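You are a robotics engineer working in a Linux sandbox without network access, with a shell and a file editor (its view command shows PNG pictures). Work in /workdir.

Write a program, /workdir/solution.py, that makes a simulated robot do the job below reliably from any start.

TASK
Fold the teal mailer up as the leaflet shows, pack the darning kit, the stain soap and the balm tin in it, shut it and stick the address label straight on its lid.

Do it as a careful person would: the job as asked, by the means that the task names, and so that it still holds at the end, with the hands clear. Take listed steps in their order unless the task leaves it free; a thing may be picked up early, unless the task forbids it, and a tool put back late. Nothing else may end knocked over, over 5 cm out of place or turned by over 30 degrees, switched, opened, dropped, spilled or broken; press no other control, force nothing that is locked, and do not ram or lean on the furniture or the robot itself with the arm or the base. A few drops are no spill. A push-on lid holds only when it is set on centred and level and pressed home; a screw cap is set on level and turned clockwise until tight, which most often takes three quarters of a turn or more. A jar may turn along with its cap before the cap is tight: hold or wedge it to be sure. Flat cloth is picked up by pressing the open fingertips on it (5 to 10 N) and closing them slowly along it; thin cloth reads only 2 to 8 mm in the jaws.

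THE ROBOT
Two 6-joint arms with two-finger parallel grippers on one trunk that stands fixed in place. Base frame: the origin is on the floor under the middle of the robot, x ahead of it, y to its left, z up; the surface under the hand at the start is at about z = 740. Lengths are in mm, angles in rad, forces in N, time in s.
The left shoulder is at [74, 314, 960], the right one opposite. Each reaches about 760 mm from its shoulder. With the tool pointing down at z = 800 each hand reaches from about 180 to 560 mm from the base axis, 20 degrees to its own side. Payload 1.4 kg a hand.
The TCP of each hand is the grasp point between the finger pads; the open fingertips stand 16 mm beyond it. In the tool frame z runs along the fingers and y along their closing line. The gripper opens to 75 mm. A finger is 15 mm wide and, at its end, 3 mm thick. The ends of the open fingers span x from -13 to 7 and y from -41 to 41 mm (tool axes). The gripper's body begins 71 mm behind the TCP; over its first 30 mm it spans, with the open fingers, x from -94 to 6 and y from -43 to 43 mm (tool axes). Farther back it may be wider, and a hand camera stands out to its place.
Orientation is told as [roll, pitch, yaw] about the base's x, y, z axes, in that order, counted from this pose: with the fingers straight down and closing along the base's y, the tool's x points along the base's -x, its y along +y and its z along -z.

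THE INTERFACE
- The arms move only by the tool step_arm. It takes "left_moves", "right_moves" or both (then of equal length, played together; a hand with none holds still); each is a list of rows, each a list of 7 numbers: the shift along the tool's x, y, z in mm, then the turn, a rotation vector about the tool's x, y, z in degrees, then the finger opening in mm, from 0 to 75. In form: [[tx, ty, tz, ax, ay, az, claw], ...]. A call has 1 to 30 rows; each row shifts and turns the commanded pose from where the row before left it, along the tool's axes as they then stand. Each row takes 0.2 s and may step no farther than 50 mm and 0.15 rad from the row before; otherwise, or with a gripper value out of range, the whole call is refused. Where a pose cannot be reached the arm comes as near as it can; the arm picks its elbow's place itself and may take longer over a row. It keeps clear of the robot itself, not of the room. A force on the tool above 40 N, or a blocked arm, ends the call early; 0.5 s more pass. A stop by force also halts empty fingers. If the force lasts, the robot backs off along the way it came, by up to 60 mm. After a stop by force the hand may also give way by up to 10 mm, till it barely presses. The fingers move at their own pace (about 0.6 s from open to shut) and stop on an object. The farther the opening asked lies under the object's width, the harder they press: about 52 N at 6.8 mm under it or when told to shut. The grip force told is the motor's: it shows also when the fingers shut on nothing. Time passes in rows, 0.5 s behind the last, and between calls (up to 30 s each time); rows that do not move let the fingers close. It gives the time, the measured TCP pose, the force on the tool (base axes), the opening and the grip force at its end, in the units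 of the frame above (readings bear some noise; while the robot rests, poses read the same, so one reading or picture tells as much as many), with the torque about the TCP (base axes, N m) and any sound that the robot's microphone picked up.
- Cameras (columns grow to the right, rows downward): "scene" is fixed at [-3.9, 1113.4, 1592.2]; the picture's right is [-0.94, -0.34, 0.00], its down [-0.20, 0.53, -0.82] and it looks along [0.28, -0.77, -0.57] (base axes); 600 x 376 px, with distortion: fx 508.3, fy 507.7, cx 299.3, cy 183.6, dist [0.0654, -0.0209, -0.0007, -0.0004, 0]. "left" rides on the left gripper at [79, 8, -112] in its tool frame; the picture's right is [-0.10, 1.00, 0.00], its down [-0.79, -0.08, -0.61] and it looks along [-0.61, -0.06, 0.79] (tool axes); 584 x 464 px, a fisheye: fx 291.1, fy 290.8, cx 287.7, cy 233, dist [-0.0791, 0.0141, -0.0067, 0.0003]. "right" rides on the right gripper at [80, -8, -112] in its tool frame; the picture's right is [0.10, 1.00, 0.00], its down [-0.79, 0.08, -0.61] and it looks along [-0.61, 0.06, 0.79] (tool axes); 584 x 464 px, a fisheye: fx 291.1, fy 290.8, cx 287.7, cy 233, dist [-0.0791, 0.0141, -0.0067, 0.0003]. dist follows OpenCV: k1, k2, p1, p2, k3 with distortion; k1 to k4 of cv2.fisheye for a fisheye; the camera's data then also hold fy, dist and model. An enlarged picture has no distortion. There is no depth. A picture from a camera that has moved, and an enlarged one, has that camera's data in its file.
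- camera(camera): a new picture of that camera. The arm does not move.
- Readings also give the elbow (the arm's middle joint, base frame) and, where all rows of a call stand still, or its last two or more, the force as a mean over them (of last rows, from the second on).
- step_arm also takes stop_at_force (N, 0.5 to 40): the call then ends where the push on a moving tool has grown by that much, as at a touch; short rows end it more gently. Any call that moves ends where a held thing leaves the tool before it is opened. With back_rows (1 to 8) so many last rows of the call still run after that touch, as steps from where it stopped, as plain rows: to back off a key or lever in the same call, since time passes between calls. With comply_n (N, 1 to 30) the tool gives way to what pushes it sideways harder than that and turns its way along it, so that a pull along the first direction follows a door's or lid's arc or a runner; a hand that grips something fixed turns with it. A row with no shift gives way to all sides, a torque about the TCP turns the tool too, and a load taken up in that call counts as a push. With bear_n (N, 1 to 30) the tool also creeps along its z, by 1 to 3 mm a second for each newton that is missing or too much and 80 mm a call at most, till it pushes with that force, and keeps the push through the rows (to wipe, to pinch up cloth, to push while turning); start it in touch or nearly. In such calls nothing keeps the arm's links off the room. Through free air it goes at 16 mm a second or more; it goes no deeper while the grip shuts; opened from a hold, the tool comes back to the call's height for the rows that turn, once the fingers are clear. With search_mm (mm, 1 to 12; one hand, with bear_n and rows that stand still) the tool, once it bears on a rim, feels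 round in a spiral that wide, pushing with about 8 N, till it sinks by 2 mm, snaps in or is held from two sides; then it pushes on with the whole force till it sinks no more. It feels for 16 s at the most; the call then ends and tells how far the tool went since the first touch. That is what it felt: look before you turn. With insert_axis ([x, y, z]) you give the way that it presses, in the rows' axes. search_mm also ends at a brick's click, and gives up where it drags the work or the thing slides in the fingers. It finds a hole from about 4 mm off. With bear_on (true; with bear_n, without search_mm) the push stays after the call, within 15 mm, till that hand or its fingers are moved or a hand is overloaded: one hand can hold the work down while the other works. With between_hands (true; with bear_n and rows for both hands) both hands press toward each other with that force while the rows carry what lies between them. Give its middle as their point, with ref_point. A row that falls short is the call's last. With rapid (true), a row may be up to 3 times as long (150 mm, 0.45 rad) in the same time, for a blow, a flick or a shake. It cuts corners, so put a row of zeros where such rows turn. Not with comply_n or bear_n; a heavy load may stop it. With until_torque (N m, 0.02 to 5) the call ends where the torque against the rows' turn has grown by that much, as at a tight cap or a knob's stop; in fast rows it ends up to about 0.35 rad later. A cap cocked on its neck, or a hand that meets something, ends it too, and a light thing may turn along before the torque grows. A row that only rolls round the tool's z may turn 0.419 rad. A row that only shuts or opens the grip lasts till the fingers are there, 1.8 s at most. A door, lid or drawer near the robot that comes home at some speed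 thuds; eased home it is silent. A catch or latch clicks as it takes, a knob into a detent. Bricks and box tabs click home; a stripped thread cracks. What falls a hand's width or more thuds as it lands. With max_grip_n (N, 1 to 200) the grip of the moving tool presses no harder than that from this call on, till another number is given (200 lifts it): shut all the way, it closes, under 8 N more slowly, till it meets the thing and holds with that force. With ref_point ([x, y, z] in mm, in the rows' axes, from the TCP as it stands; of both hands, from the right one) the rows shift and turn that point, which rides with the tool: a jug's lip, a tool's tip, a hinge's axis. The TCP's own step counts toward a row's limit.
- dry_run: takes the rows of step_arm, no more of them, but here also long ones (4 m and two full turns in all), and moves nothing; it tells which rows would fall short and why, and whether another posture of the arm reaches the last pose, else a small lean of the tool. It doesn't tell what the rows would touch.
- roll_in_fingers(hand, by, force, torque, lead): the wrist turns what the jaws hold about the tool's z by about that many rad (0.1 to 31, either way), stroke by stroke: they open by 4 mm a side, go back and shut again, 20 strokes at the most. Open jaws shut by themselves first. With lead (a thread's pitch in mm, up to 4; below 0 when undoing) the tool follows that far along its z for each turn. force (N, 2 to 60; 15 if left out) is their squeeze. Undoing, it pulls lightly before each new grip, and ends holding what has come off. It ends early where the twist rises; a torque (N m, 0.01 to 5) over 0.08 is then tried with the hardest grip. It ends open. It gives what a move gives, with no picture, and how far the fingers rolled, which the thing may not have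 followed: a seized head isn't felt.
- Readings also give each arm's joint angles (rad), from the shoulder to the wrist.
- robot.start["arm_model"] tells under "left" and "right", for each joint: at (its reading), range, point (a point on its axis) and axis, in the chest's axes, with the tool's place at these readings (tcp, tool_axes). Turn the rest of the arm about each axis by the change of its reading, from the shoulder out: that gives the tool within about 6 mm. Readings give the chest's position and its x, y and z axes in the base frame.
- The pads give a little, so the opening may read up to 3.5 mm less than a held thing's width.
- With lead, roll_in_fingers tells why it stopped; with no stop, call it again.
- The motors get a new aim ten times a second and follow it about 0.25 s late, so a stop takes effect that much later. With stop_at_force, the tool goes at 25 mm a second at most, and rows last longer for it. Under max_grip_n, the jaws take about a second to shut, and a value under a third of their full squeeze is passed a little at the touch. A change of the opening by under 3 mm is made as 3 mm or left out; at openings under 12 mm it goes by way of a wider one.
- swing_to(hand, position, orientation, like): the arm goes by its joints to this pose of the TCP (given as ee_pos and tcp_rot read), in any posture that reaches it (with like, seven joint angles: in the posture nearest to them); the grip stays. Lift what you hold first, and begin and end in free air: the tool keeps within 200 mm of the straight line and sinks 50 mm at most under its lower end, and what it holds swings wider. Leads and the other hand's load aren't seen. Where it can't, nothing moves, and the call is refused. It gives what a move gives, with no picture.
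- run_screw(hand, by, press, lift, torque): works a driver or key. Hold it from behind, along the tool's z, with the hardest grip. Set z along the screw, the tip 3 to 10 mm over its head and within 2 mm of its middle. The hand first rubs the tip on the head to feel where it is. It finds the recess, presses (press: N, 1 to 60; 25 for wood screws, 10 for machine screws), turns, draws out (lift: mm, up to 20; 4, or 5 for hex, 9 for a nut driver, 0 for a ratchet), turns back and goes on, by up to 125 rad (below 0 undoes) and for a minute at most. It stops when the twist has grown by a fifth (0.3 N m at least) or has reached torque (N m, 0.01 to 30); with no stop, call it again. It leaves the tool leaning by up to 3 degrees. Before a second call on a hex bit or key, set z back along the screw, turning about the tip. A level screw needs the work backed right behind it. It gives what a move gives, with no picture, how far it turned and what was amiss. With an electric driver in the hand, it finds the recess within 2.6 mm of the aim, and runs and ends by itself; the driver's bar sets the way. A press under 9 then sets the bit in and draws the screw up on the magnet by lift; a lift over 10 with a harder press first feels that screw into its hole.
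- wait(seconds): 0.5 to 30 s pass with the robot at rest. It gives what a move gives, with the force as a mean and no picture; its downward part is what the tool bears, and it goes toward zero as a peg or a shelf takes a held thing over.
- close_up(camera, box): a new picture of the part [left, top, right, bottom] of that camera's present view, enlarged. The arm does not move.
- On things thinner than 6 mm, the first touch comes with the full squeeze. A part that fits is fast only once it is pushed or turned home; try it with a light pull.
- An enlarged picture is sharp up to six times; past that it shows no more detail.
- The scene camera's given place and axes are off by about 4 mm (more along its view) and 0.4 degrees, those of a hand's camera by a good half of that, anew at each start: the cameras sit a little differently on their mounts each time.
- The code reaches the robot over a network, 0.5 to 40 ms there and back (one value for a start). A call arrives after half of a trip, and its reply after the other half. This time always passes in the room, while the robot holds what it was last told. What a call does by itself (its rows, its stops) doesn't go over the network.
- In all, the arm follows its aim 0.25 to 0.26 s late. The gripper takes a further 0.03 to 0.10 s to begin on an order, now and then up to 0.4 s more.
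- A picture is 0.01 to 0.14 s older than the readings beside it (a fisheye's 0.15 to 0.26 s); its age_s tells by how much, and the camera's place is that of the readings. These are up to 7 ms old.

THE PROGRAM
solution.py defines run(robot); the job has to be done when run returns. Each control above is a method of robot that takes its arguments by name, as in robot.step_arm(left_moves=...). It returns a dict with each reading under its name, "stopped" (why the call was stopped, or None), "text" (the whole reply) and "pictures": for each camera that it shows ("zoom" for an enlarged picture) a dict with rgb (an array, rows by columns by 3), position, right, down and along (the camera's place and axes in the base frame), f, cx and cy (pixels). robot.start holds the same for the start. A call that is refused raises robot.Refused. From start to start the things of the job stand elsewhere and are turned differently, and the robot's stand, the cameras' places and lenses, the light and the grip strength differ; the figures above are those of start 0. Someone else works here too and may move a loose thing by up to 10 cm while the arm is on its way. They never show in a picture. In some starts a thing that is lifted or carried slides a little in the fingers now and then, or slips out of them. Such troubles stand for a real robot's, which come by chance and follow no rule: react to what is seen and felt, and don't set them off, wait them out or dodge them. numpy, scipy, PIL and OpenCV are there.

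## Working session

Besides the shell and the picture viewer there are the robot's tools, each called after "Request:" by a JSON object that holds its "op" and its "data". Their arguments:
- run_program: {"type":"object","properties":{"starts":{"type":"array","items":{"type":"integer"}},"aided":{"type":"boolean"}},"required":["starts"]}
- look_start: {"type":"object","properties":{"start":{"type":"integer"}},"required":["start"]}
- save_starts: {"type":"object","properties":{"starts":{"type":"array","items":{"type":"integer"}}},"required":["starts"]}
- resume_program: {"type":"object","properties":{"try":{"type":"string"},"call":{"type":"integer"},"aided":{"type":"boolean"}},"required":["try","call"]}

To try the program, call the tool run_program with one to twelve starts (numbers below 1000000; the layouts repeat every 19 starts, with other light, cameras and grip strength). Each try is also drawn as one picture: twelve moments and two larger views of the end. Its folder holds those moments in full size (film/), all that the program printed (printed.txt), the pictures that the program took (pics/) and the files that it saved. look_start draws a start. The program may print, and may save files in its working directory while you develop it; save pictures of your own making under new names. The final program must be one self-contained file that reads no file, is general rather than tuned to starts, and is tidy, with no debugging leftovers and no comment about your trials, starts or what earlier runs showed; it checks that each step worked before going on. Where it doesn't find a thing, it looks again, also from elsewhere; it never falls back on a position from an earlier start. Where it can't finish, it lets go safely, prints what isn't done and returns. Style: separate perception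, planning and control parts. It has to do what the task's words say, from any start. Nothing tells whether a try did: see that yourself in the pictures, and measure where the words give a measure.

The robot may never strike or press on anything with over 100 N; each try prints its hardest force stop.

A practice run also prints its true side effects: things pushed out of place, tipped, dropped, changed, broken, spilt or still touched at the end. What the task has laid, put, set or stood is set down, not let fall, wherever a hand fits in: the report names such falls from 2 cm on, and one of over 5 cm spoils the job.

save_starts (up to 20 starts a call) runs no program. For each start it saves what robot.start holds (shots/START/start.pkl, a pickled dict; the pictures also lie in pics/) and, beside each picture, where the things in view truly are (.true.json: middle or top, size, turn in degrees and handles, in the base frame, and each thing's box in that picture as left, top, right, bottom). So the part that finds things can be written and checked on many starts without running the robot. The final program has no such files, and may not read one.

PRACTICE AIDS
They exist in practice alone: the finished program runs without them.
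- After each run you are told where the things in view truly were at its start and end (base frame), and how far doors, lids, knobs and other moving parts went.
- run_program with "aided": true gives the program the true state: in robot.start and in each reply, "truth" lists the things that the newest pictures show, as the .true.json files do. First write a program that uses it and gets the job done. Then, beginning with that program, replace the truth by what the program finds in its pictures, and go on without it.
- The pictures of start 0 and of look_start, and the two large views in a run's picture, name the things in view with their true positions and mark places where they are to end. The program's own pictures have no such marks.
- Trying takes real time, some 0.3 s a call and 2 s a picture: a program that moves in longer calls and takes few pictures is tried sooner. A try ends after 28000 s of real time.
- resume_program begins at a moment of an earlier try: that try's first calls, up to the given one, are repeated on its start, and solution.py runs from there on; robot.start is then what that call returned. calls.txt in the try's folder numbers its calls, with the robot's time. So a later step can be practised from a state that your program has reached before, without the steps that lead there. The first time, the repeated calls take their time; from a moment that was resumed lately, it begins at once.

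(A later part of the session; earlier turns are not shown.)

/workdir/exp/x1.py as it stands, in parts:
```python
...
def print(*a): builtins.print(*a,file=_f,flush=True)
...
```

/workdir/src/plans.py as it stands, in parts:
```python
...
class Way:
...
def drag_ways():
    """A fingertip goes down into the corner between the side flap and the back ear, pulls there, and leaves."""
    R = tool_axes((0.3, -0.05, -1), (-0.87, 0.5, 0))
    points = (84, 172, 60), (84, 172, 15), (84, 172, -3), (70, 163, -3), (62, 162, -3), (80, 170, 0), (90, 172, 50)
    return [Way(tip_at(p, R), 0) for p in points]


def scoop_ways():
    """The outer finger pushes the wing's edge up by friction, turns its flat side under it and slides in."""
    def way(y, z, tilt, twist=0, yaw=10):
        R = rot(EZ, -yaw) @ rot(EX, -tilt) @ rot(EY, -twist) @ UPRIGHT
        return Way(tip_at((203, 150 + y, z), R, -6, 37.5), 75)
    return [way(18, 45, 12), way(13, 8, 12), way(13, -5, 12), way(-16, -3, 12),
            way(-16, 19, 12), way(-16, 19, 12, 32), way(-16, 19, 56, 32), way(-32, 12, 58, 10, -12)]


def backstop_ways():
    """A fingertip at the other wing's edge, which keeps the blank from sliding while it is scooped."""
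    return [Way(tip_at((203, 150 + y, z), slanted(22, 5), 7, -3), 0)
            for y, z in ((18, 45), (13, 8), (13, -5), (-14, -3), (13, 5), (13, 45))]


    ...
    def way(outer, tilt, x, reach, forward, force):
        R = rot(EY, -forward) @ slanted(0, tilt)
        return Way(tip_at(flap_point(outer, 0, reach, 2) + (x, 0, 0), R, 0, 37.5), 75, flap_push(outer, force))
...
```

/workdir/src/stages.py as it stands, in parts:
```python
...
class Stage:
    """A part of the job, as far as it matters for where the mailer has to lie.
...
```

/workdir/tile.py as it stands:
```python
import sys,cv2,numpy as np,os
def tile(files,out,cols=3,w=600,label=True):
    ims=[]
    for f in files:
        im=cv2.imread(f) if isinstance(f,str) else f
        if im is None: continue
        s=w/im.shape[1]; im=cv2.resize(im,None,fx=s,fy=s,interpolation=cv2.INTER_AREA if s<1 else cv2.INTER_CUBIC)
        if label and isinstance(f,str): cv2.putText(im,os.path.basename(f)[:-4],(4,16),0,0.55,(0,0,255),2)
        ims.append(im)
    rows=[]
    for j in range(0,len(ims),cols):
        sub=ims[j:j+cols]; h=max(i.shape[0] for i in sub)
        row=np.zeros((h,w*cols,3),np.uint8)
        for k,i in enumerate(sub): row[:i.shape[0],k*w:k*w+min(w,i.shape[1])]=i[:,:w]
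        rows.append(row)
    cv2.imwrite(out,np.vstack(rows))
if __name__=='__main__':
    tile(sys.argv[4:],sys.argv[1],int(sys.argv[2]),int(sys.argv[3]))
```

```bash
cd /workdir && cat src/stages.py src/room.py src/body.py
```

```text
import numpy as np
from geom import *
from mailer import *
from body import *
from plans import *
from room import *

WALLS_UP = {'front': 88, 'back': 88, 'left back ear': -35, 'right back ear': -35}


def side_done(hand):
    return {f'{hand} {part}': 90 for part in ('front ear', 'back ear', 'outer', 'top', 'inner')}


BOX_UP = WALLS_UP | side_done('left') | side_done('right')


def postures_for(arm, ways):
    """Postures and balls along ways, or None where one of them is too far."""
    q = [arm.posture(w.T) for w in ways if w.T is not None]
    if any(p is None for p in q):
        return None, None
    return np.array(q), arm_balls(arm, np.array(q), max(w.opening or 0 for w in ways))


def outline_balls(mailer):
    points = [apply(T, np.linspace(outline, np.roll(outline, -1, 0), 4)[:-1].reshape(-1, 3))
              for T, (_, _, _, outline) in zip(mailer.poses(), PANELS.values())]
    points = np.vstack(points)
    return np.c_[points, np.full(len(points), 4.0)][None]


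class Stage:
    """A part of the job, as far as it matters for where the mailer has to lie.

    Each scene names the folds and the ways of one hand or both; two hands have equally many ways, or one has only one.
    """

    def __init__(self, nominal, *scenes):
        self.nominal = vec(*nominal)
        self.scenes = [(Mailer(np.eye(4), folds), ways) for folds, ways in scenes]
        self.shapes = [(outline_balls(mailer), mailer.blocks()[2:5]) for mailer, _ in self.scenes]

    def outline(self, T, index=0):
        balls = self.shapes[index][0]
        return np.concatenate([apply(T, balls[..., :3]), balls[..., 3:]], -1)

    def balls(self, arms, T):
        """All that the arms and the mailer take up."""
        found = [postures_for(arms[h], placed(T, h, w))[1] for _, ways in self.scenes for h, w in ways.items()]
        found += [self.outline(T, i) for i in range(len(self.scenes))]
        return np.vstack([b.reshape(-1, 4) for b in found if b is not None])

    def room(self, arms, T, blocks, floor=-np.inf):
        """The least room (mm) that is left anywhere with the mailer at T; gives up early under floor."""
        least = np.inf
        for index, (_, ways) in enumerate(self.scenes):
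            least = min(least, clear_of_blocks(self.outline(T, index), blocks)[0] - 6)
            lid, others = [(T @ B, half) for B, half in self.shapes[index][1]], None
            for hand, local in ways.items():
                q, balls = postures_for(arms[hand], placed(T, hand, local))
                if q is None:
                    return -300.0
                least = min(least, clear_of_robot(arms[hand], q, balls, others).min(), clear_of_blocks(balls, blocks).min() - 4,
                            clear_of_blocks(balls[:, HAND_BALLS:], lid).min() + 4)
                others = balls
            if least < floor:
                break
        return least

    def place(self, arms, blocks, start, allowed=None):
        """The pose near the nominal one that leaves enough room, also on the way there from start."""
        here = vec(*start[:2, 3], heading(start))
        room_here = clear_of_blocks(self.outline(start), blocks)[0]

        def merit(p, best=-np.inf):
            T = lying(*p)
            cost = 0.04 * np.linalg.norm((p - self.nominal) * (1, 1, 3))
            if allowed is not None and not allowed(T):
                return -np.inf
            swept = np.concatenate([self.outline(lying(*(here + s * (p - here)))) for s in (0.2, 0.4, 0.6, 0.8)])
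            on_the_way = clear_of_blocks(swept, blocks).min() + max(0, 14 - room_here)
            return min(self.room(arms, T, blocks, best + cost), on_the_way, 14) - cost

        random = np.random.default_rng(0)
        best = max((merit(p), i, p) for i, p in enumerate((self.nominal, here)))
        for k in range(0 if best[0] > 13 else 260):
            centre, width = (self.nominal, 1.0) if k < 90 else (best[2], 0.5 - 0.0017 * k)
            p = centre + random.normal(size=3) * (50, 60, 16) * width
            best = max(best, (merit(p, best[0]), k + 2, p))
        return lying(*best[2])


def flat(*groups):
    return [way for group in groups for way in group]


def side_scenes(hand, hold, folds):
    """The scenes in which a hand folds the ears and rolls the wall on its side, while the other one holds."""
    other = OTHER[hand]
    ears = flat(*ear_ways('front')[:2], *ear_ways('back')[:2])[::2]
    wall = flat(under_flap_ways(), *raise_flap_ways(), roll_ways()[::2], [wall_way(15, 20), wall_top_way(70)])
    return [(folds, {other: [hold], hand: ears}), (folds, {other: [hold], hand: wall}),
            (folds, {other: [Way(tipped_for(hand) @ hold.T)]})]


def tipped_for(hand):
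    """How the holding hand tips the mailer to lift this hand's flap, in the holding hand's mirrored frame."""
    return hinge((0, 159, 0), EX, -11) if hand == 'left' else hinge((0, 104.5, 0), EX, -12)


def make_stages():
    wing_in, wing_twist, wing_out = wing_twist_ways()
    wing = flat(wing_in, wing_twist[1::2], wing_out[-1:], wing_fold_ways()[0][:1], wing_fold_ways()[1][1::2])
    knee = knee_ways(44, 42)
    packing = [Way(pose((*spot, CARD)) @ item_way(leans[0], z).T, 56) for spot, _, leans in PACKING.values() for z in (0, 80)]
    return {
        'drag': Stage((0, 0, 0), ({}, {hand: drag_ways()[::2] for hand in SIDE})),
        'scoop': Stage((350, 10, 12),
                       ({}, {'right': backstop_ways()[3:4], 'left': scoop_ways()}),
                       ({}, {'right': pin_base_ways()[2:3],
                             'left': [raise_lid_way(a) for a in (10, 35, 65, 80)] + [lid_way(82, 8)]})),
        'back': Stage((425, 5, -20),
                      ({'back': 141, 'lid': 7}, {'left': [lid_way(141, 7), lid_way(154, 1)],
                                                 'right': [press_back_way(138, 50), press_back_way(154)]})),
        'front': Stage((400, 10, 33),
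                       ({'back': 88}, {'left': [lid_way(74, tilt=26)] * 2 + [lid_way(84, tilt=7), lid_way(88)],
                                       'right': [Way(rocked(26) @ front_way(0, 24, back=back).T, 75) for back in (70, 0)]
                                       + [Way(rocked(7) @ front_way(65).T), front_way(88)]})),
        'left': Stage((400, 10, -6), *side_scenes('left', front_way(90), WALLS_UP)),
        'right': Stage((400, 62, 8), *side_scenes('right', wall_hold_way(), WALLS_UP | side_done('left'))),
        'pack': Stage((400, 100, -10), (BOX_UP, {'left': packing + [wall_hold_way(), wall_hold_way(100)]})),
        'tuck': Stage((428, 88, -10), (BOX_UP, {'left': [wall_hold_way()], 'right': flat(*tuck_twist_ways())})),
        'shut': Stage((402, 0, 0),
                      (BOX_UP | {'tuck': 45}, {'left': [wall_hold_way()], 'right': wing}),
                      (BOX_UP | {'tuck': 45}, {'right': [wing_way(3, 178, 0)], 'left': wing}),
                      (BOX_UP | {'tuck': 45, 'lid': 44}, {'right': [wing_way(44, 178, 0)], 'left': flat(*knee[:2])}),
                      (BOX_UP | {'tuck': 114, 'lid': 44}, {'left': knee[2][:1], 'right': wing_release_ways(44)[2:]}),
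                      (BOX_UP | {'tuck': 100, 'lid': 70}, {'left': knee[2][1:] + [press_lid_way(90)]})),
    }


STAGES = make_stages()


def can_drag(start, goal):
    """The fingertips in the back corners can only pull the blank toward its front."""
    corners = [(64, 160, 0), (64, -160, 0)]
    pull = (apply(start, corners) - apply(goal, corners)) @ unit(start[:3, 0] + goal[:3, 0])
    return np.allclose(start, goal, atol=0.01) or pull.min() > -3 and pull.max() > 5


def room_for(arms, hand, ways, blocks):
    """The least room (mm) that one hand has along ways, with the other one far off."""
    q, balls = postures_for(arms[hand], ways)
    return -300.0 if q is None else min(clear_of_robot(arms[hand], q, balls).min(), clear_of_blocks(balls, blocks).min() + 2)


def best_grip(arms, name, T, leans, blocks):
    """The lean and yaw of the left hand that suit an item at T best, or None."""
    turns = range(0, 360, 15) if name == 'balm tin' else (0, 180, 14, -14, 166, 194)
    best = 0, None
    for rank, lean in enumerate(leans):
        for yaw in turns:
            ways = placed(T, 'left', [item_way(lean, z, ITEMS[name][1] + 22, yaw) for z in (0, 65)])
            room = room_for(arms, 'left', ways, blocks)
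            merit = min(room, 20) + 20 - 2 * rank - (0 if name == 'balm tin' else abs(wrap(yaw, 180)) / 2)
            if room > 0 and merit > best[0]:
                best = merit, (lean, yaw)
    return best[1]


def place_for_scoop(arms, blocks, start):
    def allowed(goal):
        return np.allclose(start, goal, atol=0.01) or can_drag(start, goal) and STAGES['drag'].room(arms, goal, blocks) > 0
    return STAGES['scoop'].place(arms, blocks, start, allowed)


def plan_places(arms, room):
    """The mailer's pose for each stage, and balls round all that the work takes up."""
    T, places = room.mailer.T, {}
    busy = [STAGES['drag'].balls(arms, T)]
    for name, stage in STAGES.items():
        if name != 'drag':
            goal = place_for_scoop(arms, room.fixed(), T) if name == 'scoop' else stage.place(arms, room.fixed(), T)
            busy += [stage.balls(arms, goal)] + [stage.outline(blend(T, goal, s))[0] for s in (0, 0.25, 0.5, 0.75)]
            places[name] = T = goal
    return places, np.vstack(busy)


def parking_spot(arms, room, name, lean, busy):
    """A spot on the bare table for an item that is held with this lean."""
    foot, best = arms['left'].chain.point[0], (-np.inf, None)
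    busy, blocks = busy[busy[:, 2] - busy[:, 3] < TABLE + 60][None], room.fixed() + room.loose(name)
    for distance in range(280, 560, 30):
        for yaw in range(-12, 60, 5):
            T = lying(*(foot + distance * vec(cosd(yaw), sind(yaw), 0))[:2], yaw)
            footprint = apply(T, np.vstack([rectangle((size, size)) for size in (40, 100)]))
            if footprint[:, 0].min() < room.near or not is_bare(room.table, footprint):
                continue
            ways = placed(T, 'left', [item_way(a, 0, 75) for a in (lean, PACKING[name][2][0])])
            merit = min(clear_of_blocks(busy, [item_block(name, T)])[0] - 10, room_for(arms, 'left', ways, blocks),
                        clear_of_blocks(np.r_[T[:3, 3], 45][None, None], blocks)[0], 25)
            best = max(best, (merit - abs(distance - 420) / 40, T), key=lambda option: option[0])
    if best[1] is None:
        raise Trouble(f'there is no free spot for the {name}')
    return best[1]
import numpy as np
from geom import *
from mailer import *
from body import *
from things import *


def item_block(name, T):
    return T @ pose((0, 0, ITEMS[name][2] / 2)), np.array(ITEMS[name]) / 2


class Room:
    """What is known of the things on the table."""

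    def __init__(self):
        self.mailer = self.label = self.feeder = None
        self.items = {}
        self.table = self.near = self.far = None

    def fixed(self):
        """Blocks round what must not be touched. Until the feeder is found, it may be anywhere."""
        leaflet = [(pose((self.far, 0, TABLE), rot(EY, 30)) @ pose((100, 0, 130)), vec(100, 900, 170))]
        if self.feeder is None:
            return leaflet + [(lying(500, 0, 0, 50), vec(500, 900, 50))]
        return leaflet + [(self.feeder @ pose((0, 0, FEEDER[2] / 2)), np.array(FEEDER) / 2 + 1)] + (
            [] if self.label is None else [(self.label, np.array(LABEL) / 2 + 1)])

    def loose(self, but=None):
        return [item_block(name, T) for name, T in self.items.items() if name != but]

    def distance(self, name, balls):
        return clear_of_blocks(balls[None], [item_block(name, self.items[name])])[0]

    def blocks(self):
        return self.fixed() + self.loose() + self.mailer.blocks()


def looking(eye, target, side):
    """The tool's pose that puts its camera at eye, on the given side, with the target clear of the fingers."""
    R = tool_axes(target - eye, side) @ rot(EY, 15)
    return pose(eye - R @ vec(79, 0, -112), R)


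def vantage_points(router, target, distances, slopes, count=260, seed=0):
    """Free postures from which the hand's camera sees the target: (motor angles, eye, clearance)."""
    random, found = np.random.default_rng(seed), []
    for _ in range(count):
        slope, around = random.uniform(*slopes), random.uniform(60, 300)
        eye = target + random.uniform(*distances) * vec(cosd(slope) * cosd(around), cosd(slope) * sind(around), sind(slope))
        turn = random.uniform(70, 290)
        q = router.arm.posture(looking(eye, target, vec(cosd(turn), sind(turn), 0.3)))
        if q is not None and router.arm.chain.margin(q) > 0.2:
            line = np.c_[np.linspace(eye, target, 8)[:-2], np.linspace(10, 45, 6)]
            if clear_of_balls(line[None], router.others)[0] > 0:
                found.append((q, eye))
    if not found:
        return []
    room = router.clearance(np.array([q for q, _ in found]))
    return [(q, eye) for (q, eye), r in zip(found, room) if r > 30]


def most_varied(postures, count):
    """Postures that differ as much as can be, in an order that keeps the ways short."""
    weights, chosen = vec(1.5, 1, 1, 1.5, 1.5, 1), [postures[0]]
    while len(chosen) < min(count, len(postures)):
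        chosen.append(max(postures, key=lambda q: min(np.linalg.norm((q - c) * weights) for c in chosen)))
    ordered = [chosen.pop(0)]
    while chosen:
        ordered.append(chosen.pop(int(np.argmin([np.linalg.norm(q - ordered[-1]) for q in chosen]))))
    return ordered
import numpy as np
from geom import *

BEAM = (pose((50, 0, 889)), vec(100, 420, 30))
TABLE_TOP = (pose((600, 0, TABLE - 100)), vec(700, 1200, 100))
FINGER = np.array([(0, 10, 6), (-7, -2, 8), (1, -2, 6)]
                  + [(x, z, t / 2) for z, back, t in ((-15, -30, 10), (-28, -46, 13), (-42, -66, 17), (-58, -90, 22))
                     for x in np.linspace(7 - t / 2, back + t / 2, (7 - back) // t + 1)])
PALM = np.array([(x, y, -86, 16) for x in (-80, -56, -32, -9) for y in (-28, 0, 28)]
                + [(-44, 0, z, 31) for z in (-100, -120, -143, -166)]
                + [(25, 0, -100, 6), (50, 0, -106, 8), (79, 0, -112, 20)], float)
FINGER_BALLS, HAND_BALLS = 2 * len(FINGER), 2 * len(FINGER) + len(PALM)
UPPER_ARM_BALLS = 6


def hand_balls(opening):
    """Balls (x, y, z, radius) that cover the hand, in the tool's frame."""
    x, z, r = FINGER.T
    y = opening / 2 + r * np.where(z > -10, 0.3, 0.85)
    return np.vstack([np.c_[x, y, z, r], np.c_[x, -y, z, r], PALM])


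def arm_balls(arm, q, opening):
    """Balls that cover the hand and arm, for a stack of postures."""
    T, P, A = arm.chain.frames(np.atleast_2d(q) + np.radians(arm.calibration[:6]))
    hand = hand_balls(opening)
    hand_centres = hand[:, :3] @ T[:, :3, :3].transpose(0, 2, 1) + T[:, None, :3, 3]
    wrist = T[:, :3, :3] @ vec(-44, 0, -166) + T[:, :3, 3]
    motor = A[:, 4] * np.sign(A[0, 4] @ np.cross(A[0, 3], P[0, 3] - wrist[0]))
    links = ([(wrist + motor * s, 31) for s in (38, 68)]
             + [(wrist + (P[:, 3] - wrist) * s, 34) for s in (0.5, 1)]
             + [(P[:, 3] + (P[:, 2] - P[:, 3]) * s, 36) for s in np.linspace(0.14, 1, 7)]
             + [(P[:, 2] + (P[:, 1] - P[:, 2]) * s, 40) for s in np.linspace(0, 0.9, UPPER_ARM_BALLS)])
    centres = np.concatenate([hand_centres, np.stack([c for c, _ in links], 1)], 1)
    radii = np.r_[hand[:, 3], [r for _, r in links]]
    return np.concatenate([apply(arm.foot(arm.calibration), centres),
                           np.broadcast_to(radii[:, None], centres.shape[:2] + (1,))], -1)


def clear_of_blocks(balls, blocks):
    """For each posture, the least distance of its balls from any of the blocks."""
    least = np.full(len(balls), np.inf)
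    for T, half in blocks:
        p = np.abs((balls[..., :3] - T[:3, 3]) @ T[:3, :3]) - half
        outside = np.maximum(p, 0)
        d = np.sqrt((outside * outside).sum(-1)) + np.minimum(p.max(-1), 0) - balls[..., 3]
        least = np.minimum(least, d.min(-1))
    return least


def clear_of_balls(balls, others):
    """For each posture, the least distance of its balls from those of the other arm."""
    a, b = balls[..., :3], others[..., :3]
    square = (a * a).sum(-1)[:, :, None] + (b * b).sum(-1)[:, None] - 2 * a @ b.transpose(0, 2, 1)
    return (np.sqrt(np.maximum(square, 0)) - balls[:, :, None, 3] - others[:, None, :, 3]).min((1, 2))


def clear_of_robot(arm, q, balls, others=None):
    """Room (mm) that postures leave to the joint limits, to a stretched elbow, to the beam and to the other arm."""
    room = np.minimum(60 * np.minimum(arm.chain.margin(q), q[:, 2] - 0.4) + 6,
                      clear_of_blocks(balls[:, :-UPPER_ARM_BALLS], [BEAM]) - 10)
    return room if others is None else np.minimum(room, clear_of_balls(balls, others) - 20)


class Router:
    """Finds ways through free air, as straight lines in the joints."""
    ROOM = 22.0

    def __init__(self, arm, opening, other_balls, blocks):
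        self.arm, self.opening, self.others, self.blocks = arm, opening, other_balls, blocks + [TABLE_TOP]

    def clearance(self, q):
        q = np.atleast_2d(q)
        balls = arm_balls(self.arm, q, self.opening)
        return np.minimum(clear_of_blocks(balls, self.blocks), clear_of_robot(self.arm, q, balls, self.others) + 10)

    def distance(self, a, b):
        return np.linalg.norm((a - b) * (450, 450, 350, 220, 180, 110))

    def is_free(self, a, b, ends):
        """Whether the line keeps its distance, which may shrink toward the ends of the way."""
        q = np.linspace(a, b, 2 + int(self.distance(a, b) / 18))
        wanted = np.full(len(q), self.ROOM)
        for end, room in ends:
            wanted = np.minimum(wanted, [room - 3 + 0.08 * self.distance(p, end) for p in q])
        return (self.clearance(q) >= wanted).all()

    def route(self, start, goal):
        """Postures from start to goal, the goal included; two trees grow toward each other."""
        ends = [(q, self.clearance(q)[0]) for q in (start, goal)]
        if self.is_free(start, goal, ends):
            return [goal]
        random = np.random.default_rng(0)
        trees = [[[start]], [[goal]]]
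        for k in range(900):
            grown, facing = trees[k % 2], trees[1 - k % 2]
            path = grown[int(random.integers(len(grown))) if k % 4 > 1 else 0]
            T = self.arm.true_at(path[-1])
            step = random.normal(size=3) * 60 + (0, 0, 50) - T[:3, 2] * random.uniform(0, 90)
            q = self.arm.posture(shifted(T, step) @ pose(R=exp_rot(random.normal(size=3) * 0.25)))
            if q is None:
                continue
            q += (facing[0][0] - q) * random.uniform(0, 0.5) * (k % 3 == 0)
            if self.clearance(q)[0] < self.ROOM or not self.is_free(path[-1], q, ends):
                continue
            grown.append(path + [q])
            for other in sorted(facing, key=lambda p: self.distance(p[-1], q) + 60 * len(p))[:3]:
                if self.is_free(q, other[-1], ends):
                    joined = grown[-1] + other[::-1]
                    return self.shortened(joined[::-1] if k % 2 else joined, ends)
        raise Trouble(f'the {self.arm.name} arm finds no free way')

    def shortened(self, path, ends):
        kept, i = [], 0
        while i < len(path) - 1:
            i = next(j for j in range(len(path) - 1, i, -1) if j == i + 1 or self.is_free(path[i], path[j], ends))
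            kept.append(path[i])
        return kept
```

```bash
cd /workdir && cat src/camera.py src/outline.py src/things.py src/eyes.py
```

```text
import cv2
import numpy as np
from geom import *


class View:
    """One picture with its camera: pose (x right, y down, z along) and lens."""

    def __init__(self, data):
        self.rgb = np.ascontiguousarray(data['rgb'])
        self.height, self.width = self.rgb.shape[:2]
        axes = np.column_stack([data['right'], data['down'], data['along']])
        self.pose = pose(data['position'], Rotation.from_matrix(axes).as_matrix())
        self.f = vec(data['f'], data.get('fy', data['f']))
        self.centre = vec(data['cx'], data['cy'])
        self.fisheye = data.get('model') == 'fisheye'
        self.dist = np.array(data.get('dist', np.zeros(5)), float)
        self.red, green, blue = cv2.split(self.rgb.astype(np.float32))
        self.teal = np.minimum(1 - (self.red + 4) / ((green + blue) / 2 + 4), 2 * (green + 4) / (blue + 4) - 1.25)
        self.clear = np.ones((self.height, self.width), np.float32)

    def pixels(self, P):
        """Pixels of points given in the camera's own axes."""
        x, y, z = P[..., 0], P[..., 1], P[..., 2]
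        k = self.dist
        if self.fisheye:
            r = np.hypot(x, y) + 1e-9
            t = np.minimum(np.arctan2(r, z), 1.5)
            s = t * (1 + t * t * (k[0] + t * t * (k[1] + t * t * (k[2] + t * t * k[3])))) / r
            a, b = x * s, y * s
        else:
            z = np.maximum(z, 1.0)
            a, b = x / z, y / z
            r2 = np.minimum(a * a + b * b, 1.5)
            s = 1 + r2 * (k[0] + r2 * (k[1] + r2 * k[4]))
            a, b = (a * s + 2 * k[2] * a * b + k[3] * (r2 + 2 * a * a),
                    b * s + k[2] * (r2 + 2 * b * b) + 2 * k[3] * a * b)
        return np.stack([a, b], -1) * self.f + self.centre

    def project(self, P):
        return self.pixels(apply(inv(self.pose), P))

    def rays(self, uv):
        """Unit directions of pixels, in the camera's own axes."""
        ab = (np.asarray(uv, float) - self.centre) / self.f
        k = self.dist
        if self.fisheye:
            r = np.linalg.norm(ab, axis=-1) + 1e-9
            t = r.copy()
            for _ in range(12):
                t = np.minimum(r / (1 + t * t * (k[0] + t * t * (k[1] + t * t * (k[2] + t * t * k[3])))), 1.5)
            return np.concatenate([ab * (np.sin(t) / r)[..., None], np.cos(t)[..., None]], -1)
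        d = np.concatenate([ab, np.ones(ab.shape[:-1] + (1,))], -1)
        for _ in range(6):
            d[..., :2] += (np.asarray(uv, float) - self.pixels(d * 100)) / self.f
        return d / np.linalg.norm(d, axis=-1, keepdims=True)

    def on_plane(self, uv, z):
        d = self.rays(uv) @ self.pose[:3, :3].T
        return self.pose[:3, 3] + d * ((z - self.pose[2, 3]) / np.minimum(d[..., 2:], -1e-3))

    def hide(self, balls):
        """Marks as not clear what balls (x, y, z, radius) cover, and the black rim round a fisheye's picture."""
        u, v = np.meshgrid(np.arange(1.5, self.width, 4), np.arange(1.5, self.height, 4))
        uv = np.stack([u, v], -1)
        centres = apply(inv(self.pose), balls[:, :3])
        distance = np.linalg.norm(centres, axis=1)
        far = distance > balls[:, 3] + 50
        edge = np.sqrt(1 - (balls[far, 3] / distance[far]) ** 2)
        clear = (self.rays(uv) @ unit(centres[far]).T < edge).all(-1)
        if self.fisheye:
            clear &= np.linalg.norm((uv - self.centre) / self.f, axis=-1) < 0.96
        self.clear = cv2.resize(clear.astype(np.float32), (self.width, self.height))

    def sees(self, uv):
        inside = (uv >= 2).all(-1) & (uv < (self.width - 3, self.height - 3)).all(-1)
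        return inside & (sample(self.clear, uv) > 0.5)

    def hues(self, table):
        """Redness, blueness and brightness of each pixel, compared with the table's colour."""
        ratio = (cv2.GaussianBlur(self.rgb, (0, 0), 0.6).astype(np.float32) + 2) / np.float32(table + 2)
        return np.log(ratio[..., 0] / ratio[..., 1]), np.log(ratio[..., 2] / ratio[..., 1]), ratio.mean(-1)


def sample(image, uv):
    """Bilinear samples of an image at an array of pixels."""
    flat = uv.reshape(-1, 2).astype(np.float32)
    count = len(flat)
    grid = np.zeros((-(-max(count, 1) // 1024) * 1024, 2), np.float32)
    grid[:count] = flat
    out = cv2.remap(image, grid.reshape(-1, 1024, 2), None, cv2.INTER_LINEAR, borderMode=cv2.BORDER_REPLICATE)
    return out.reshape((-1,) + image.shape[2:])[:count].reshape(uv.shape[:-1] + image.shape[2:])
import cv2
import numpy as np
from geom import *
from camera import *
from mailer import *

TEAL = 0.27


def outline_samples():
    """Points along all panels' edges in the flat blank: panel, place, direction and outward normal."""
    rows = []
    for index, (_, _, _, outline) in enumerate(PANELS.values()):
        spin = np.sign(np.cross(outline, np.roll(outline, -1, 0))[:, 2].sum())
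        for a, b in zip(outline, np.roll(outline, -1, 0)):
            n, along = max(1, int(np.linalg.norm(b - a) / 6)), unit(b - a)
            rows += [(index, a + (b - a) * (i + 0.5) / n, along, spin * np.cross(along, EZ)) for i in range(n)]
    return [np.array(column) for column in zip(*rows)]


def carried_by(name):
    """Which panels turn with a panel's fold."""
    def lineage(panel):
        return [] if panel is None else [panel] + lineage(PANELS[panel][0])
    return np.array([name in lineage(panel) for panel in PANELS])


SAMPLES = outline_samples()
CARRIED = {name: carried_by(name) for name in PANELS}


class Silhouette:
    """The points of the mailer's outline that stand against the background in one view."""

    def __init__(self, view, poses):
        panel, place, along, outward = SAMPLES
        R = poses[panel, :3, :3]
        P = np.einsum('nab,nb->na', R, place) + poses[panel, :3, 3]
        along, outward = np.einsum('nab,nb->na', R, along), np.einsum('nab,nb->na', R, outward)
        covered = np.zeros((view.height, view.width), np.uint8)
        uv = view.project(P)
        for index in range(len(poses)):
            cv2.fillPoly(covered, [np.int32(np.clip(uv[panel == index], -999, 1999) * 8)], 1, shift=3)
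        across = unit(np.cross(along, P - view.pose[:3, 3]))
        across *= np.sign((across * outward).sum(1))[:, None]
        P = P + across * (CARD / 2 * np.abs((across * R[:, :, 2]).sum(1)))[:, None]
        uv = view.project(P)
        normal = unit((view.project(P + along) - uv)[:, ::-1] * (1, -1))
        scale = ((view.project(P + across) - uv) * normal).sum(1)
        normal *= np.sign(scale)[:, None]
        scale = np.abs(scale)
        outside = uv + normal * np.maximum(4, 4 * scale)[:, None]
        keep = (view.sees(uv) & view.sees(outside) & (sample(covered, outside) == 0)
                & (sample(covered, uv - normal * (2 + 2 * scale)[:, None]) == 1))
        self.view, self.panel, self.points, self.across = view, panel[keep], P[keep], across[keep]
        self.uv, self.normal, self.scale = uv[keep], normal[keep], scale[keep]

    def edges(self, reach):
        """How far out (pixels) the nearest step from teal to a pale ground lies, and where there is one."""
        step = 0.5 if reach < 10 else 1.0
        s = np.arange(-reach - 3, reach + 3.01, step)
        uv = self.uv[:, None] + self.normal[:, None] * s[:, None]
        red, teal, k = sample(self.view.red, uv), sample(self.view.teal, uv), int(3 / step)
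        rise = (red[:, 2:] - red[:, :-2])[:, k - 1:1 - k]
        s = s[k:-k]
        fits = ((teal[:, :-2 * k] > TEAL) & (teal[:, 2 * k:] < TEAL - 0.1) & (red[:, 2 * k:] > 1.35 * red[:, :-2 * k] + 16)
                & self.view.sees(uv[:, k:-k]))
        peak = (rise >= np.roll(rise, 1, 1)) & (rise >= np.roll(rise, -1, 1)) & (rise > 6 * step)
        merit = np.where(fits & peak, rise / (1 + (2 * s / reach) ** 2), 0)[:, 1:-1]
        best, row = merit.argmax(1) + 1, np.arange(len(merit))
        a, b, c = rise[row, best - 1], rise[row, best], rise[row, best + 1]
        return s[best] + step * 0.5 * (a - c) / np.minimum(a - 2 * b + c, -1e-3), merit.max(1) > 0

    def verdict(self):
        """For each point, whether the picture confirms it and whether it speaks against it."""
        offset, found = self.edges(4)
        slack = np.maximum(2.0, 2.0 * self.scale)
        step = self.normal * (slack + 2)[:, None]
        inner, outer = sample(self.view.teal, self.uv - step), sample(self.view.teal, self.uv + step)
        bright = sample(self.view.red, self.uv - step) > 90
        hit = found & (np.abs(offset) < slack)
        return hit, ~hit & ((outer > TEAL) | (inner < TEAL) & bright)


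class Fit:
    """The mailer fitted to its outline in some views.

    The guess is trusted to within spread: shifts (mm) and turns (degrees) along the base's axes,
    and degrees by fold for the folds that may differ.
    """

    def __init__(self, views, guess, spread, fold_spread, start=None, reach=30.0):
        self.views, self.guess, self.loose = views, guess, list(fold_spread)
        self.spread = np.r_[spread, list(fold_spread.values())] + 1e-4
        self.change = np.zeros(len(self.spread))
        if start is not None:
            self.change[:len(start)] = start
        for mm in np.geomspace(reach, 2.5, 11):
            self.improve(mm)
        self.mailer = self.changed()
        poses = self.mailer.poses()
        self.hits, self.misses = np.zeros(len(PANELS)), np.zeros(len(PANELS))
        for view in views:
            outline = Silhouette(view, poses)
            for count, which in zip((self.hits, self.misses), outline.verdict() if len(outline.uv) else ()):
                np.add.at(count, outline.panel[which], 1)
        self.support = self.hits.sum() / (self.hits.sum() + self.misses.sum() + 10)
        self.doubt = np.sqrt(np.diag(np.linalg.inv(self.information)))

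    def changed(self):
        T, c = self.guess.T, self.change
        return self.guess.changed(pose(T[:3, 3] + c[:3], exp_rot(np.radians(c[3:6])) @ T[:3, :3]),
                                  {name: self.guess.folds[name] + d for name, d in zip(self.loose, c[6:])})

    def improve(self, reach):
        mailer = self.changed()
        poses = mailer.poses()
        rows, errors, weights = [np.zeros((0, len(self.change)))], [[]], [[]]
        for view in self.views:
            outline = Silhouette(view, poses)
            if len(outline.uv) < 3:
                continue
            offset, found = outline.edges(int(max(3, reach * np.median(outline.scale))))
            P, m, panel, scale = (a[found] for a in (outline.points, outline.across, outline.panel, outline.scale))
            J = [m, np.radians(np.cross(P - mailer.T[:3, 3], m))]
            for name in self.loose:
                T, (_, point, axis, _) = poses[list(PANELS).index(name)], PANELS[name]
                J.append(np.radians(np.cross(P - apply(T, point), m) @ (T[:3, :3] @ axis)) * CARRIED[name][panel])
            rows.append(np.column_stack(J))
            errors.append(offset[found] / scale)
            weights.append(1 / (4 + 2 / scale ** 2 + 0.5 * reach ** 2 * (reach > 4)))
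        J, error, weight = np.vstack(rows), np.concatenate(errors), np.concatenate(weights)
        step = np.zeros(len(self.change))
        for _ in range(4):
            w = weight / (1 + ((error - J @ step) / (0.4 * reach)) ** 2)
            self.information = (J.T * w) @ J + np.diag(self.spread ** -2.0)
            step = np.linalg.solve(self.information, (J.T * w) @ error - self.change / self.spread ** 2)
        self.change += step


def fit_mailer(views, guess, spread, fold_spread):
    """The best fit; where the guess itself does not lead to a good one, others round it are tried."""
    random = np.random.default_rng(0)
    best = Fit(views, guess, spread, fold_spread)
    for attempt in range(24):
        if best.support > 0.9 - 0.006 * attempt:
            break
        start = best.spread * random.normal(size=len(best.spread))
        start[6:] *= attempt % 2
        fit = Fit(views, guess, spread, fold_spread, start, 45.0 if attempt < 4 else 25.0)
        if fit.hits.sum() - fit.misses.sum() > best.hits.sum() - best.misses.sum():
            best = fit
    return best
import cv2
import numpy as np
from scipy.optimize import least_squares
from geom import *
from camera import *
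from mailer import *
from outline import *

ITEMS = {'darning kit': (75, 48, 17), 'balm tin': (50, 50, 17), 'stain soap': (70, 40, 17)}
LABEL = (90, 60, 0)
FEEDER = (118, 120, 75)
FEEDER_BEHIND_LABEL = 38.0


def colour_mask(view, table, name):
    red, blue, bright = view.hues(table)
    return {'darning kit': (red > 0.13) & (blue > 0.09) & (bright > 0.4),
            'stain soap': (blue < -0.33) & (red < 0.2) & (bright > 0.4),
            'balm tin': (red > 0.13) & (blue < -0.05) & (blue > -3.2 * red) & (bright < 0.72),
            'label': (np.abs(red + 0.04) < 0.12) & (blue > 0.06) & (bright > 0.7),
            'feeder': (bright < 0.45) & (blue > 0.15) & (view.teal < TEAL),
            'table': (np.abs(red) < 0.06) & (np.abs(blue) < 0.09) & (bright > 0.45)}[name]


class TopView:
    """The working area seen from above, as a grid; rows run along x and columns along y."""
    CELL = 4.0
    X, Y = np.arange(40, 960, CELL), np.arange(-800, 800, CELL)

    def __init__(self, views, masks, z=0.0):
        """Each cell gets the mean of the masks, which run from -1 to 1, over the views that see it."""
        P = np.stack([*np.meshgrid(self.X, self.Y, indexing='ij'), np.full((len(self.X), len(self.Y)), TABLE + z)], -1)
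        total, seen = np.zeros(P.shape[:2], np.float32), np.zeros(P.shape[:2], np.float32)
        for view, mask in zip(views, masks):
            uv = view.project(P)
            sees = view.sees(uv) & (unit(P - view.pose[:3, 3])[..., 2] < -0.35)
            total, seen = total + sees * sample(np.float32(mask), uv), seen + sees
        self.map, self.seen = np.float32(total / np.maximum(seen, 1)), seen > 0

    def match(self, shapes, yaws, band):
        """Where polygons with weights, and a band of the opposite round them, fit best: pose and score up to 1."""
        r = int((max(np.linalg.norm(outline, axis=1).max() for outline, _ in shapes) + band) / self.CELL) + 2
        padded, best = cv2.copyMakeBorder(self.map, r, r, r, r, cv2.BORDER_CONSTANT, value=0), (-np.inf, None)
        for yaw in yaws:
            template = np.zeros((2 * r + 1, 2 * r + 1), np.float32)
            for outline, weight in shapes:
                corners = np.asarray(outline)[:, :2] @ rot(EZ, yaw)[:2, :2].T / self.CELL + r
                cv2.fillPoly(template, [np.int32(corners[:, ::-1] * 8)], weight, shift=3)
            ring = (cv2.distanceTransform(np.uint8(template == 0), cv2.DIST_L2, 3) < band / self.CELL) & (template == 0)
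            inner, outer = template > 0, (template < 0) | ring
            template = np.float32(inner / inner.sum() - outer / outer.sum()) / 2
            _, score, _, (column, row) = cv2.minMaxLoc(cv2.matchTemplate(padded, template, cv2.TM_CCORR))
            if score > best[0]:
                best = score, lying(self.X[row], self.Y[column], yaw)
        return best[1], best[0]


def rectangle(size, x=0.0):
    return np.array([(x + a * size[0] / 2, b * size[1] / 2, 0) for a, b in ((1, 1), (-1, 1), (-1, -1), (1, -1))])


def corners_of(name):
    """The corners of an item's solid shape, or of the label, about the middle of its underside."""
    size = ITEMS.get(name, LABEL)
    rim = [rot(EZ, a) @ EX * size[0] / 2 for a in range(0, 360, 10)] if name == 'balm tin' else rectangle(size)
    return np.vstack([rim, np.array(rim) + (0, 0, size[2])])


def rough_blank(views):
    masks = [np.where(v.teal > TEAL, 1, np.where(v.red > 90, -1, 0)) for v in views]
    shapes = [(outline + (-90, 0, 0), 1) for _, _, _, outline in PANELS.values()]
    T, score = TopView(views, masks).match(shapes, range(-180, 180, 4), 30)
    return T @ pose((-90, 0, 0)) if score > 0.45 else None


def table_colour(view, blank):
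    """The colour of the bare table round the blank."""
    ring = [(90 + x, y, 0) for x in range(-160, 200, 20) for y in (-275, -260, 260, 275)]
    ring += [(x, s * y, 0) for x in range(140, 320, 15) for y in (170, 190, 210, 230) for s in (1, -1)]
    uv = view.project(apply(blank, ring))
    colours = sample(view.rgb.astype(np.float32), uv)[view.sees(uv)]
    return np.median(colours, 0) if len(colours) > 10 else None


def rough_item(views, name):
    masks = [2.0 * colour_mask(v, v.table, name) - 1 for v in views]
    shape = corners_of(name)
    T, score = TopView(views, masks, 12).match([(shape[:len(shape) // 2], 1)], range(0, 180, 15), 16)
    return T if score > 0.4 else None


def rough_label(views):
    masks = [2.0 * colour_mask(v, v.table, 'feeder') - 1 for v in views]
    shapes = [(rectangle(FEEDER, FEEDER_BEHIND_LABEL), 1), (rectangle(LABEL), -1)]
    T, score = TopView(views, masks, FEEDER[2]).match(shapes, range(-180, 180, 6), 16)
    return shifted(T, (0, 0, FEEDER[2])) if score > 0.35 else None


def blob_near(view, name, T, reach):
    """The rim of the patch of a thing's colour that lies nearest to T, among those that are wholly in view."""
    mask = np.uint8(colour_mask(view, view.table, name))
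    centre = view.project(T[:3, 3])
    scale = view.f[0] / np.linalg.norm(T[:3, 3] - view.pose[:3, 3])
    mask = cv2.morphologyEx(mask, cv2.MORPH_CLOSE, np.ones((int(3 * scale) * 2 + 1,) * 2, np.uint8))
    mask = cv2.morphologyEx(mask, cv2.MORPH_OPEN, np.ones((3, 3), np.uint8))
    expected = cv2.contourArea(cv2.convexHull(np.float32(view.project(apply(T, corners_of(name))))))
    hulls = [cv2.convexHull(c)[:, 0].astype(float) for c in cv2.findContours(mask, cv2.RETR_EXTERNAL, cv2.CHAIN_APPROX_NONE)[0]]
    hulls = [h for h in hulls if 0.45 < cv2.contourArea(np.float32(h)) / expected < 2.0
             and np.linalg.norm(h.mean(0) - centre) < reach * scale and view.sees(h).all()]
    if not hulls:
        return None
    hull = min(hulls, key=lambda h: np.linalg.norm(h.mean(0) - centre))
    return hull + 0.4 * unit(hull - hull.mean(0))


def fit_solid(views, name, T, reach=130.0, free=(1, 1, 0, 0, 0, 1)):
    """The pose near T at which a thing's shape covers its patches best, and the misfit (mm); None if unseen.

    free tells which of the shifts and turns, along T's axes, may change.
    """
    patches = [(v, hull) for v in views for hull in [blob_near(v, name, T, reach)] if hull is not None]
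    if not patches:
        return None, np.inf
    ways = np.array([(cosd(a), sind(a)) for a in range(0, 360, 10)])
    corners, free = corners_of(name), np.array(free, bool)

    def placed(x):
        change = np.zeros(6)
        change[free] = x
        return T @ pose(change[:3], exp_rot(np.radians(change[3:])))

    def errors(x):
        P, out = apply(placed(x), corners), []
        for view, hull in patches:
            scale = view.f[0] / np.linalg.norm(P.mean(0) - view.pose[:3, 3])
            out.append(((view.project(P) @ ways.T).max(0) - (hull @ ways.T).max(0)) / scale)
        return np.r_[np.concatenate(out), 1e-3 * x]

    starts = [np.r_[np.zeros(5), yaw][free] for yaw in ((0,) if name in ('label', 'balm tin') else (0, 60, -60))]
    best = min((least_squares(errors, x, loss='soft_l1') for x in starts), key=lambda s: s.cost)
    return placed(best.x), float(np.sqrt(np.mean(best.fun ** 2)))


def bare_table(views):
    """A top view's map of where there is nothing but the table or the blank on it."""
    top = TopView(views, [2.0 * (colour_mask(v, v.table, 'table') | (v.teal > TEAL)) - 1 for v in views])
    return cv2.morphologyEx(np.uint8((top.map > 0) & top.seen), cv2.MORPH_CLOSE, np.ones((7, 7), np.uint8))


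def is_bare(table, points):
    cells = np.int32(np.round((points[:, :2] - (TopView.X[0], TopView.Y[0])) / TopView.CELL))
    return ((cells >= 0) & (cells < table.shape)).all() and table[cells[:, 0], cells[:, 1]].all()


def leaflet_foot(table, blank):
    """How far ahead the table is bare behind the blank, where the leaflet stands."""
    X, end = TopView.X, apply(blank, [(316, 67, 0), (316, -67, 0)])
    ahead = X > end[:, 0].max() + 10
    taken = table[ahead][:, np.abs(TopView.Y - end[:, 1].mean()) < 150] == 0
    return np.percentile(np.where(taken.any(0), X[ahead][taken.argmax(0)], X[-1]), 35)
import numpy as np
from scipy.optimize import least_squares
from geom import *
from camera import *
from mailer import *
from arms import *
from body import *
from outline import *
from things import *

ARM_SPREAD = vec(1, 1, 1, 5, 2, 2, 15, 15, 15, 0.5, 0.5, 0.5, 3, 3, 6, 0.3, 0.3, 0.3)
SCENE_SPREAD = vec(4, 4, 8, 0.4, 0.4, 0.4)


def nudge(c):
    return pose(c[:3], exp_rot(np.radians(c[3:6])))


class Sighting:
    """Where one picture puts the flat blank, and how firmly."""

    def __init__(self, view, fit):
        self.view, self.blank, self.camera = view, fit.mailer.T, view.pose
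        lever = np.eye(6)
        lever[:3, 3:] = -np.radians(cross_matrix(self.blank[:3, 3] - self.camera[:3, 3]))
        wobble = np.diag(np.repeat((0.6, 0.15) if view.name in SIDE else (0.3, 0.02), 3) ** 2)
        covariance = 0.5 * np.linalg.inv(fit.information)[:6, :6] + lever @ wobble @ lever.T
        self.whiten = np.linalg.inv(np.linalg.cholesky(covariance))

    def misfit(self, camera, blank):
        seen = self.camera @ inv(camera) @ blank
        return self.whiten @ np.r_[seen[:3, 3] - self.blank[:3, 3], np.degrees(rotvec(seen[:3, :3] @ self.blank[:3, :3].T))]


class Eyes:
    """Takes pictures, and knows where the cameras truly are."""

    def __init__(self, robot, mover):
        self.robot, self.mover = robot, mover
        pictures = robot.start['pictures']
        self.mount = {h: inv(mover[h].read) @ View(pictures[h]).pose for h in SIDE}
        self.scene, self.scene_error = View(pictures['scene']), np.zeros(6)
        self.table = {}

    def camera_pose(self, view, calibration=None):
        if view.name not in SIDE:
            error = nudge(self.scene_error if calibration is None else calibration)
            return self.scene.pose @ error @ inv(self.scene.pose) @ view.told
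        arm = self.mover[view.name]
        c = arm.calibration if calibration is None else calibration
        return arm.true_at(view.q, c, view.sag) @ self.mount[view.name] @ nudge(c[12:])

    def develop(self, name, data):
        view = View(data)
        view.name, view.told = name, view.pose
        if name in SIDE:
            arm = self.mover[name]
            view.q = arm.chain.ik(view.told @ inv(self.mount[name]), arm.q)[0]
            view.sag = arm.sag(view.q)
        view.pose, view.table = self.camera_pose(view), self.table.get(name)
        view.hide(np.vstack([arm_balls(arm, arm.q, arm.width)[0] for arm in self.mover.arms.values()]))
        return view

    def first_views(self):
        return [self.develop(name, data) for name, data in self.robot.start['pictures'].items()]

    def take(self, name):
        return self.develop(name, self.robot.camera(camera=name)['pictures'][name])

    def close_up(self, point, radius):
        """An enlarged picture from the scene camera, or None where the point is out of its view."""
        scene = self.scene
        centre, half = scene.project(point), radius * scene.f[0] / np.linalg.norm(point - scene.pose[:3, 3])
        size = vec(scene.width, scene.height)
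        low, high = np.clip(centre - half * vec(1, 0.75), 0, size), np.clip(centre + half * vec(1, 0.75), 0, size)
        if (high - low).min() < 30:
            return None
        reply = self.robot.close_up(camera='scene', box=[int(v) for v in (*low, *high)])
        return self.develop('scene', reply['pictures']['zoom'])

    def calibrate(self, sightings, blank):
        """Adjusts both arms, the scene camera and the blank's pose to all sightings; gives the pose and the misfits."""
        parts = {'left': slice(0, 18), 'right': slice(18, 36), 'scene': slice(36, 42)}
        spread = np.r_[ARM_SPREAD, ARM_SPREAD, SCENE_SPREAD, 100, 100, 30]

        def placed(x):
            return blank @ pose((x[42], x[43], 0), rot(EZ, x[44]))

        def misfits(x):
            return np.array([s.misfit(self.camera_pose(s.view, x[parts[s.view.name]]), placed(x)) for s in sightings])

        x, trust = np.zeros(len(spread)), np.ones((len(sightings), 1))
        for _ in range(3):
            x = least_squares(lambda x: np.r_[(trust * misfits(x)).ravel(), x / spread], x, x_scale=spread, max_nfev=6).x
            size = np.sqrt((misfits(x) ** 2).mean(1))
            trust = 1 / np.sqrt(1 + (size[:, None] / 2) ** 4)
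        for hand in SIDE:
            self.mover[hand].calibrate(x[parts[hand]])
        self.scene_error = x[parts['scene']]
        for s in sightings:
            s.view.pose = self.camera_pose(s.view)
        return placed(x), size

    def learn_table(self, views, blank):
        for name in ('scene', *SIDE):
            colours = [c for v in views if v.name == name for c in [table_colour(v, blank)] if c is not None]
            self.table[name] = np.median(colours, 0) if colours else vec(190, 178, 150)
        for view in views:
            view.table = self.table[view.name]
```

```bash
cd /workdir && python3 - <<'E'
import re
p='src/plans.py'; s=open(p).read()
s=s.replace("way(13, -5, 12), way(-16, -3, 12),","way(13, -12, 12), way(-16, -10, 12),")
s=s.replace("(13, -5), (-14, -3), (13, 5)","(13, -8), (-14, -6), (13, 5)")
s=s.replace("(84, 172, -3), (70, 163, -3), (62, 162, -3)","(84, 172, -6), (70, 163, -6), (62, 162, -6)")
open(p,'w').write(s)
p='src/stages.py'; s=open(p).read()
s=s.replace("Stage((350, 10, 12)","Stage((332, 10, 13)")
open(p,'w').write(s)
E
cat runs/085_start9/log.txt | cut -c1-220 | head -30; ls runs/085_start9/pics | head -80 | tr '\n' ' '; cat offline.py; ls shots | tr '\n' ' '
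```

```text
== 0 survey call 0 t=0 TRUE 436,37,-14 t0 
calib 21 worst [0.8 0.8 0.8] gauge [ 4.4 -1.6  0.5] -0
far 142 label [-2.7  2.9 -0.5] 0 | [0.4 2.4 0. ] 0 | [-1.6 -4.   0. ] 88 | [-0.7  3.   0. ] -1
== 1 make_room call 53 t=88 TRUE 440,34,-14 t0 
  places scoop 350,10,12 back 425,5,-20 front 400,7,32 left 400,10,-6 right 397,67,12 pack 400,100,-10 tuck 428,88,-10 shut 402,0,0
== 2 drag_blank call 53 t=88 TRUE 440,34,-14 t0 
  fit1 c56 v1 sup 0.94 n165 err [ 0.4 -0.6 -0.3] -0  14<inspect:1746<drag_blank:1842<_run
  fit2 c59 v1 sup 0.93 n129 err [-0.4  0.4 -1.1] -0  14<approach:1757<drag_blank:1850<_ru
  fit3 c65 v1 sup 0.95 n193 err [ 2.6  1.2 -0.9] 1  14<inspect:1746<drag_blank:1842<_run
== 3 grip_lid call 64 t=113 TRUE 352,10,10 t0 
  fit4 c68 v1 sup 0.92 n114 err [-6.1  0.4 -0.2] -0  14<approach:1757<scoop:1861<grip_lid
  fit5 c77 v1 sup 0.94 n165 err [-0.9  2.2 -0.9] -1 B0~1/-0 L-0~1/0 lw0~2/0 14<inspect:1746<grip_lid:1878<_run_c
  fit6 c86 v1 sup 0.93 n166 err [ 2.   1.1 -0.5] -0 B-1~1/-0 L0~2/0 lw2~4/0 14<inspect:1746<grip_lid:1890<_run_c
  fit7 c89 v1 sup 0.92 n111 err [-8.7  0.5  0.5] -1  14<approach:1757<scoop:1861<grip_lid
  fit8 c98 v1 sup 0.94 n162 err [-0.4  2.1 -0.9] -1 B0~1/-0 L-0~1/0 lw0~2/0 14<inspect:1746<grip_lid:1878<_run_c
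  fit9 c107 v1 sup 0.93 n161 err [ 2.4  0.8 -0.4] -0 B-1~1/-0 L0~2/0 lw2~4/0 14<inspect:1746<grip_lid:1890<_run_c
  fit10 c110 v1 sup 0.62 n65 err [-5.4  0.6  0.3] -2  14<approach:1757<scoop:1861<grip_lid
FAIL Trouble('the left hand cannot reach [523. 127. 776.]') [('grip_lid', 1876), ('scoop', 1865), ('follow', 1691), ('go', 1637), ('move', 1633), ('rows_through', 1569)] call 112 TRUE 351,3,8 t0 
000_left.json 000_left.png 000_right.json 000_right.png 000_scene.json 000_scene.png 005_left.json 005_left.png 007_left.json 007_left.png 010_left.json 010_left.png 012_left.json 012_left.png 015_left.json 015_left.png 017_left.json 017_left.png 019_left.json 019_left.png 022_left.json 022_left.png 025_left.json 025_left.png 027_left.json 027_left.png 033_right.json 033_right.png 035_right.json 035_right.png 038_right.json 038_right.png 040_right.json 040_right.png 042_right.json 042_right.png 045_right.json 045_right.png 047_right.json 047_right.png 050_right.json 050_right.png 053_right.json 053_right.png 055_right.json 055_right.png 058_zoom.json 058_zoom.png 060_right.json 060_right.png 063_left.json 063_left.png 065_left.json 065_left.png 067_left.json 067_left.png 070_left.json 070_left.png 074_left.json 074_left.png 081_left.json 081_left.png 085_left.json 085_left.png 096_right.json 096_right.png 108_left.json 108_left.png 111_left.json 111_left.png 122_right.json 122_right.png 133_left.json 133_left.png 136_left.json 136_left.png 139_zoom.json 139_zoom.png 140_left.json 140_left.png import sys,pickle,glob,numpy as np,cv2
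sys.path.insert(0,'/workdir/src')
from things import *; from room import *; from arms import *
np.set_printoptions(precision=1,suppress=True,linewidth=220)
def view_of(d,table=None):
    v=View(dict(rgb=d['rgb'],right=d['pose'][:3,0],down=d['pose'][:3,1],along=d['pose'][:3,2],position=d['pose'][:3,3],f=d['f'][0],fy=d['f'][1],cx=d['centre'][0],cy=d['centre'][1],dist=d['dist'],model='fisheye' if d['fisheye'] else ''))
    v.clear=np.float32(d['clear']); v.name=d['name']; v.table=None if table is None else table.get(v.name); return v
def rundir(n): return glob.glob('/workdir/runs/%03d_*'%n)[0]
0 1 10 11 12 13 14 15 16 17 18 2 3 4 5 6 7 8 9 
```

```bash
cd /workdir && python3 tile.py v/a.png 3 584 runs/085_start9/pics/063_left.png runs/085_start9/pics/065_left.png runs/085_start9/pics/067_left.png && python3 -c "
import json
for t in json.load(open('shots/9/pics/000_scene.true.json')):
    if isinstance(t,dict) and 'teal' not in t['name']: print(t)
" | cut -c1-250
```

```text
(no output)
```

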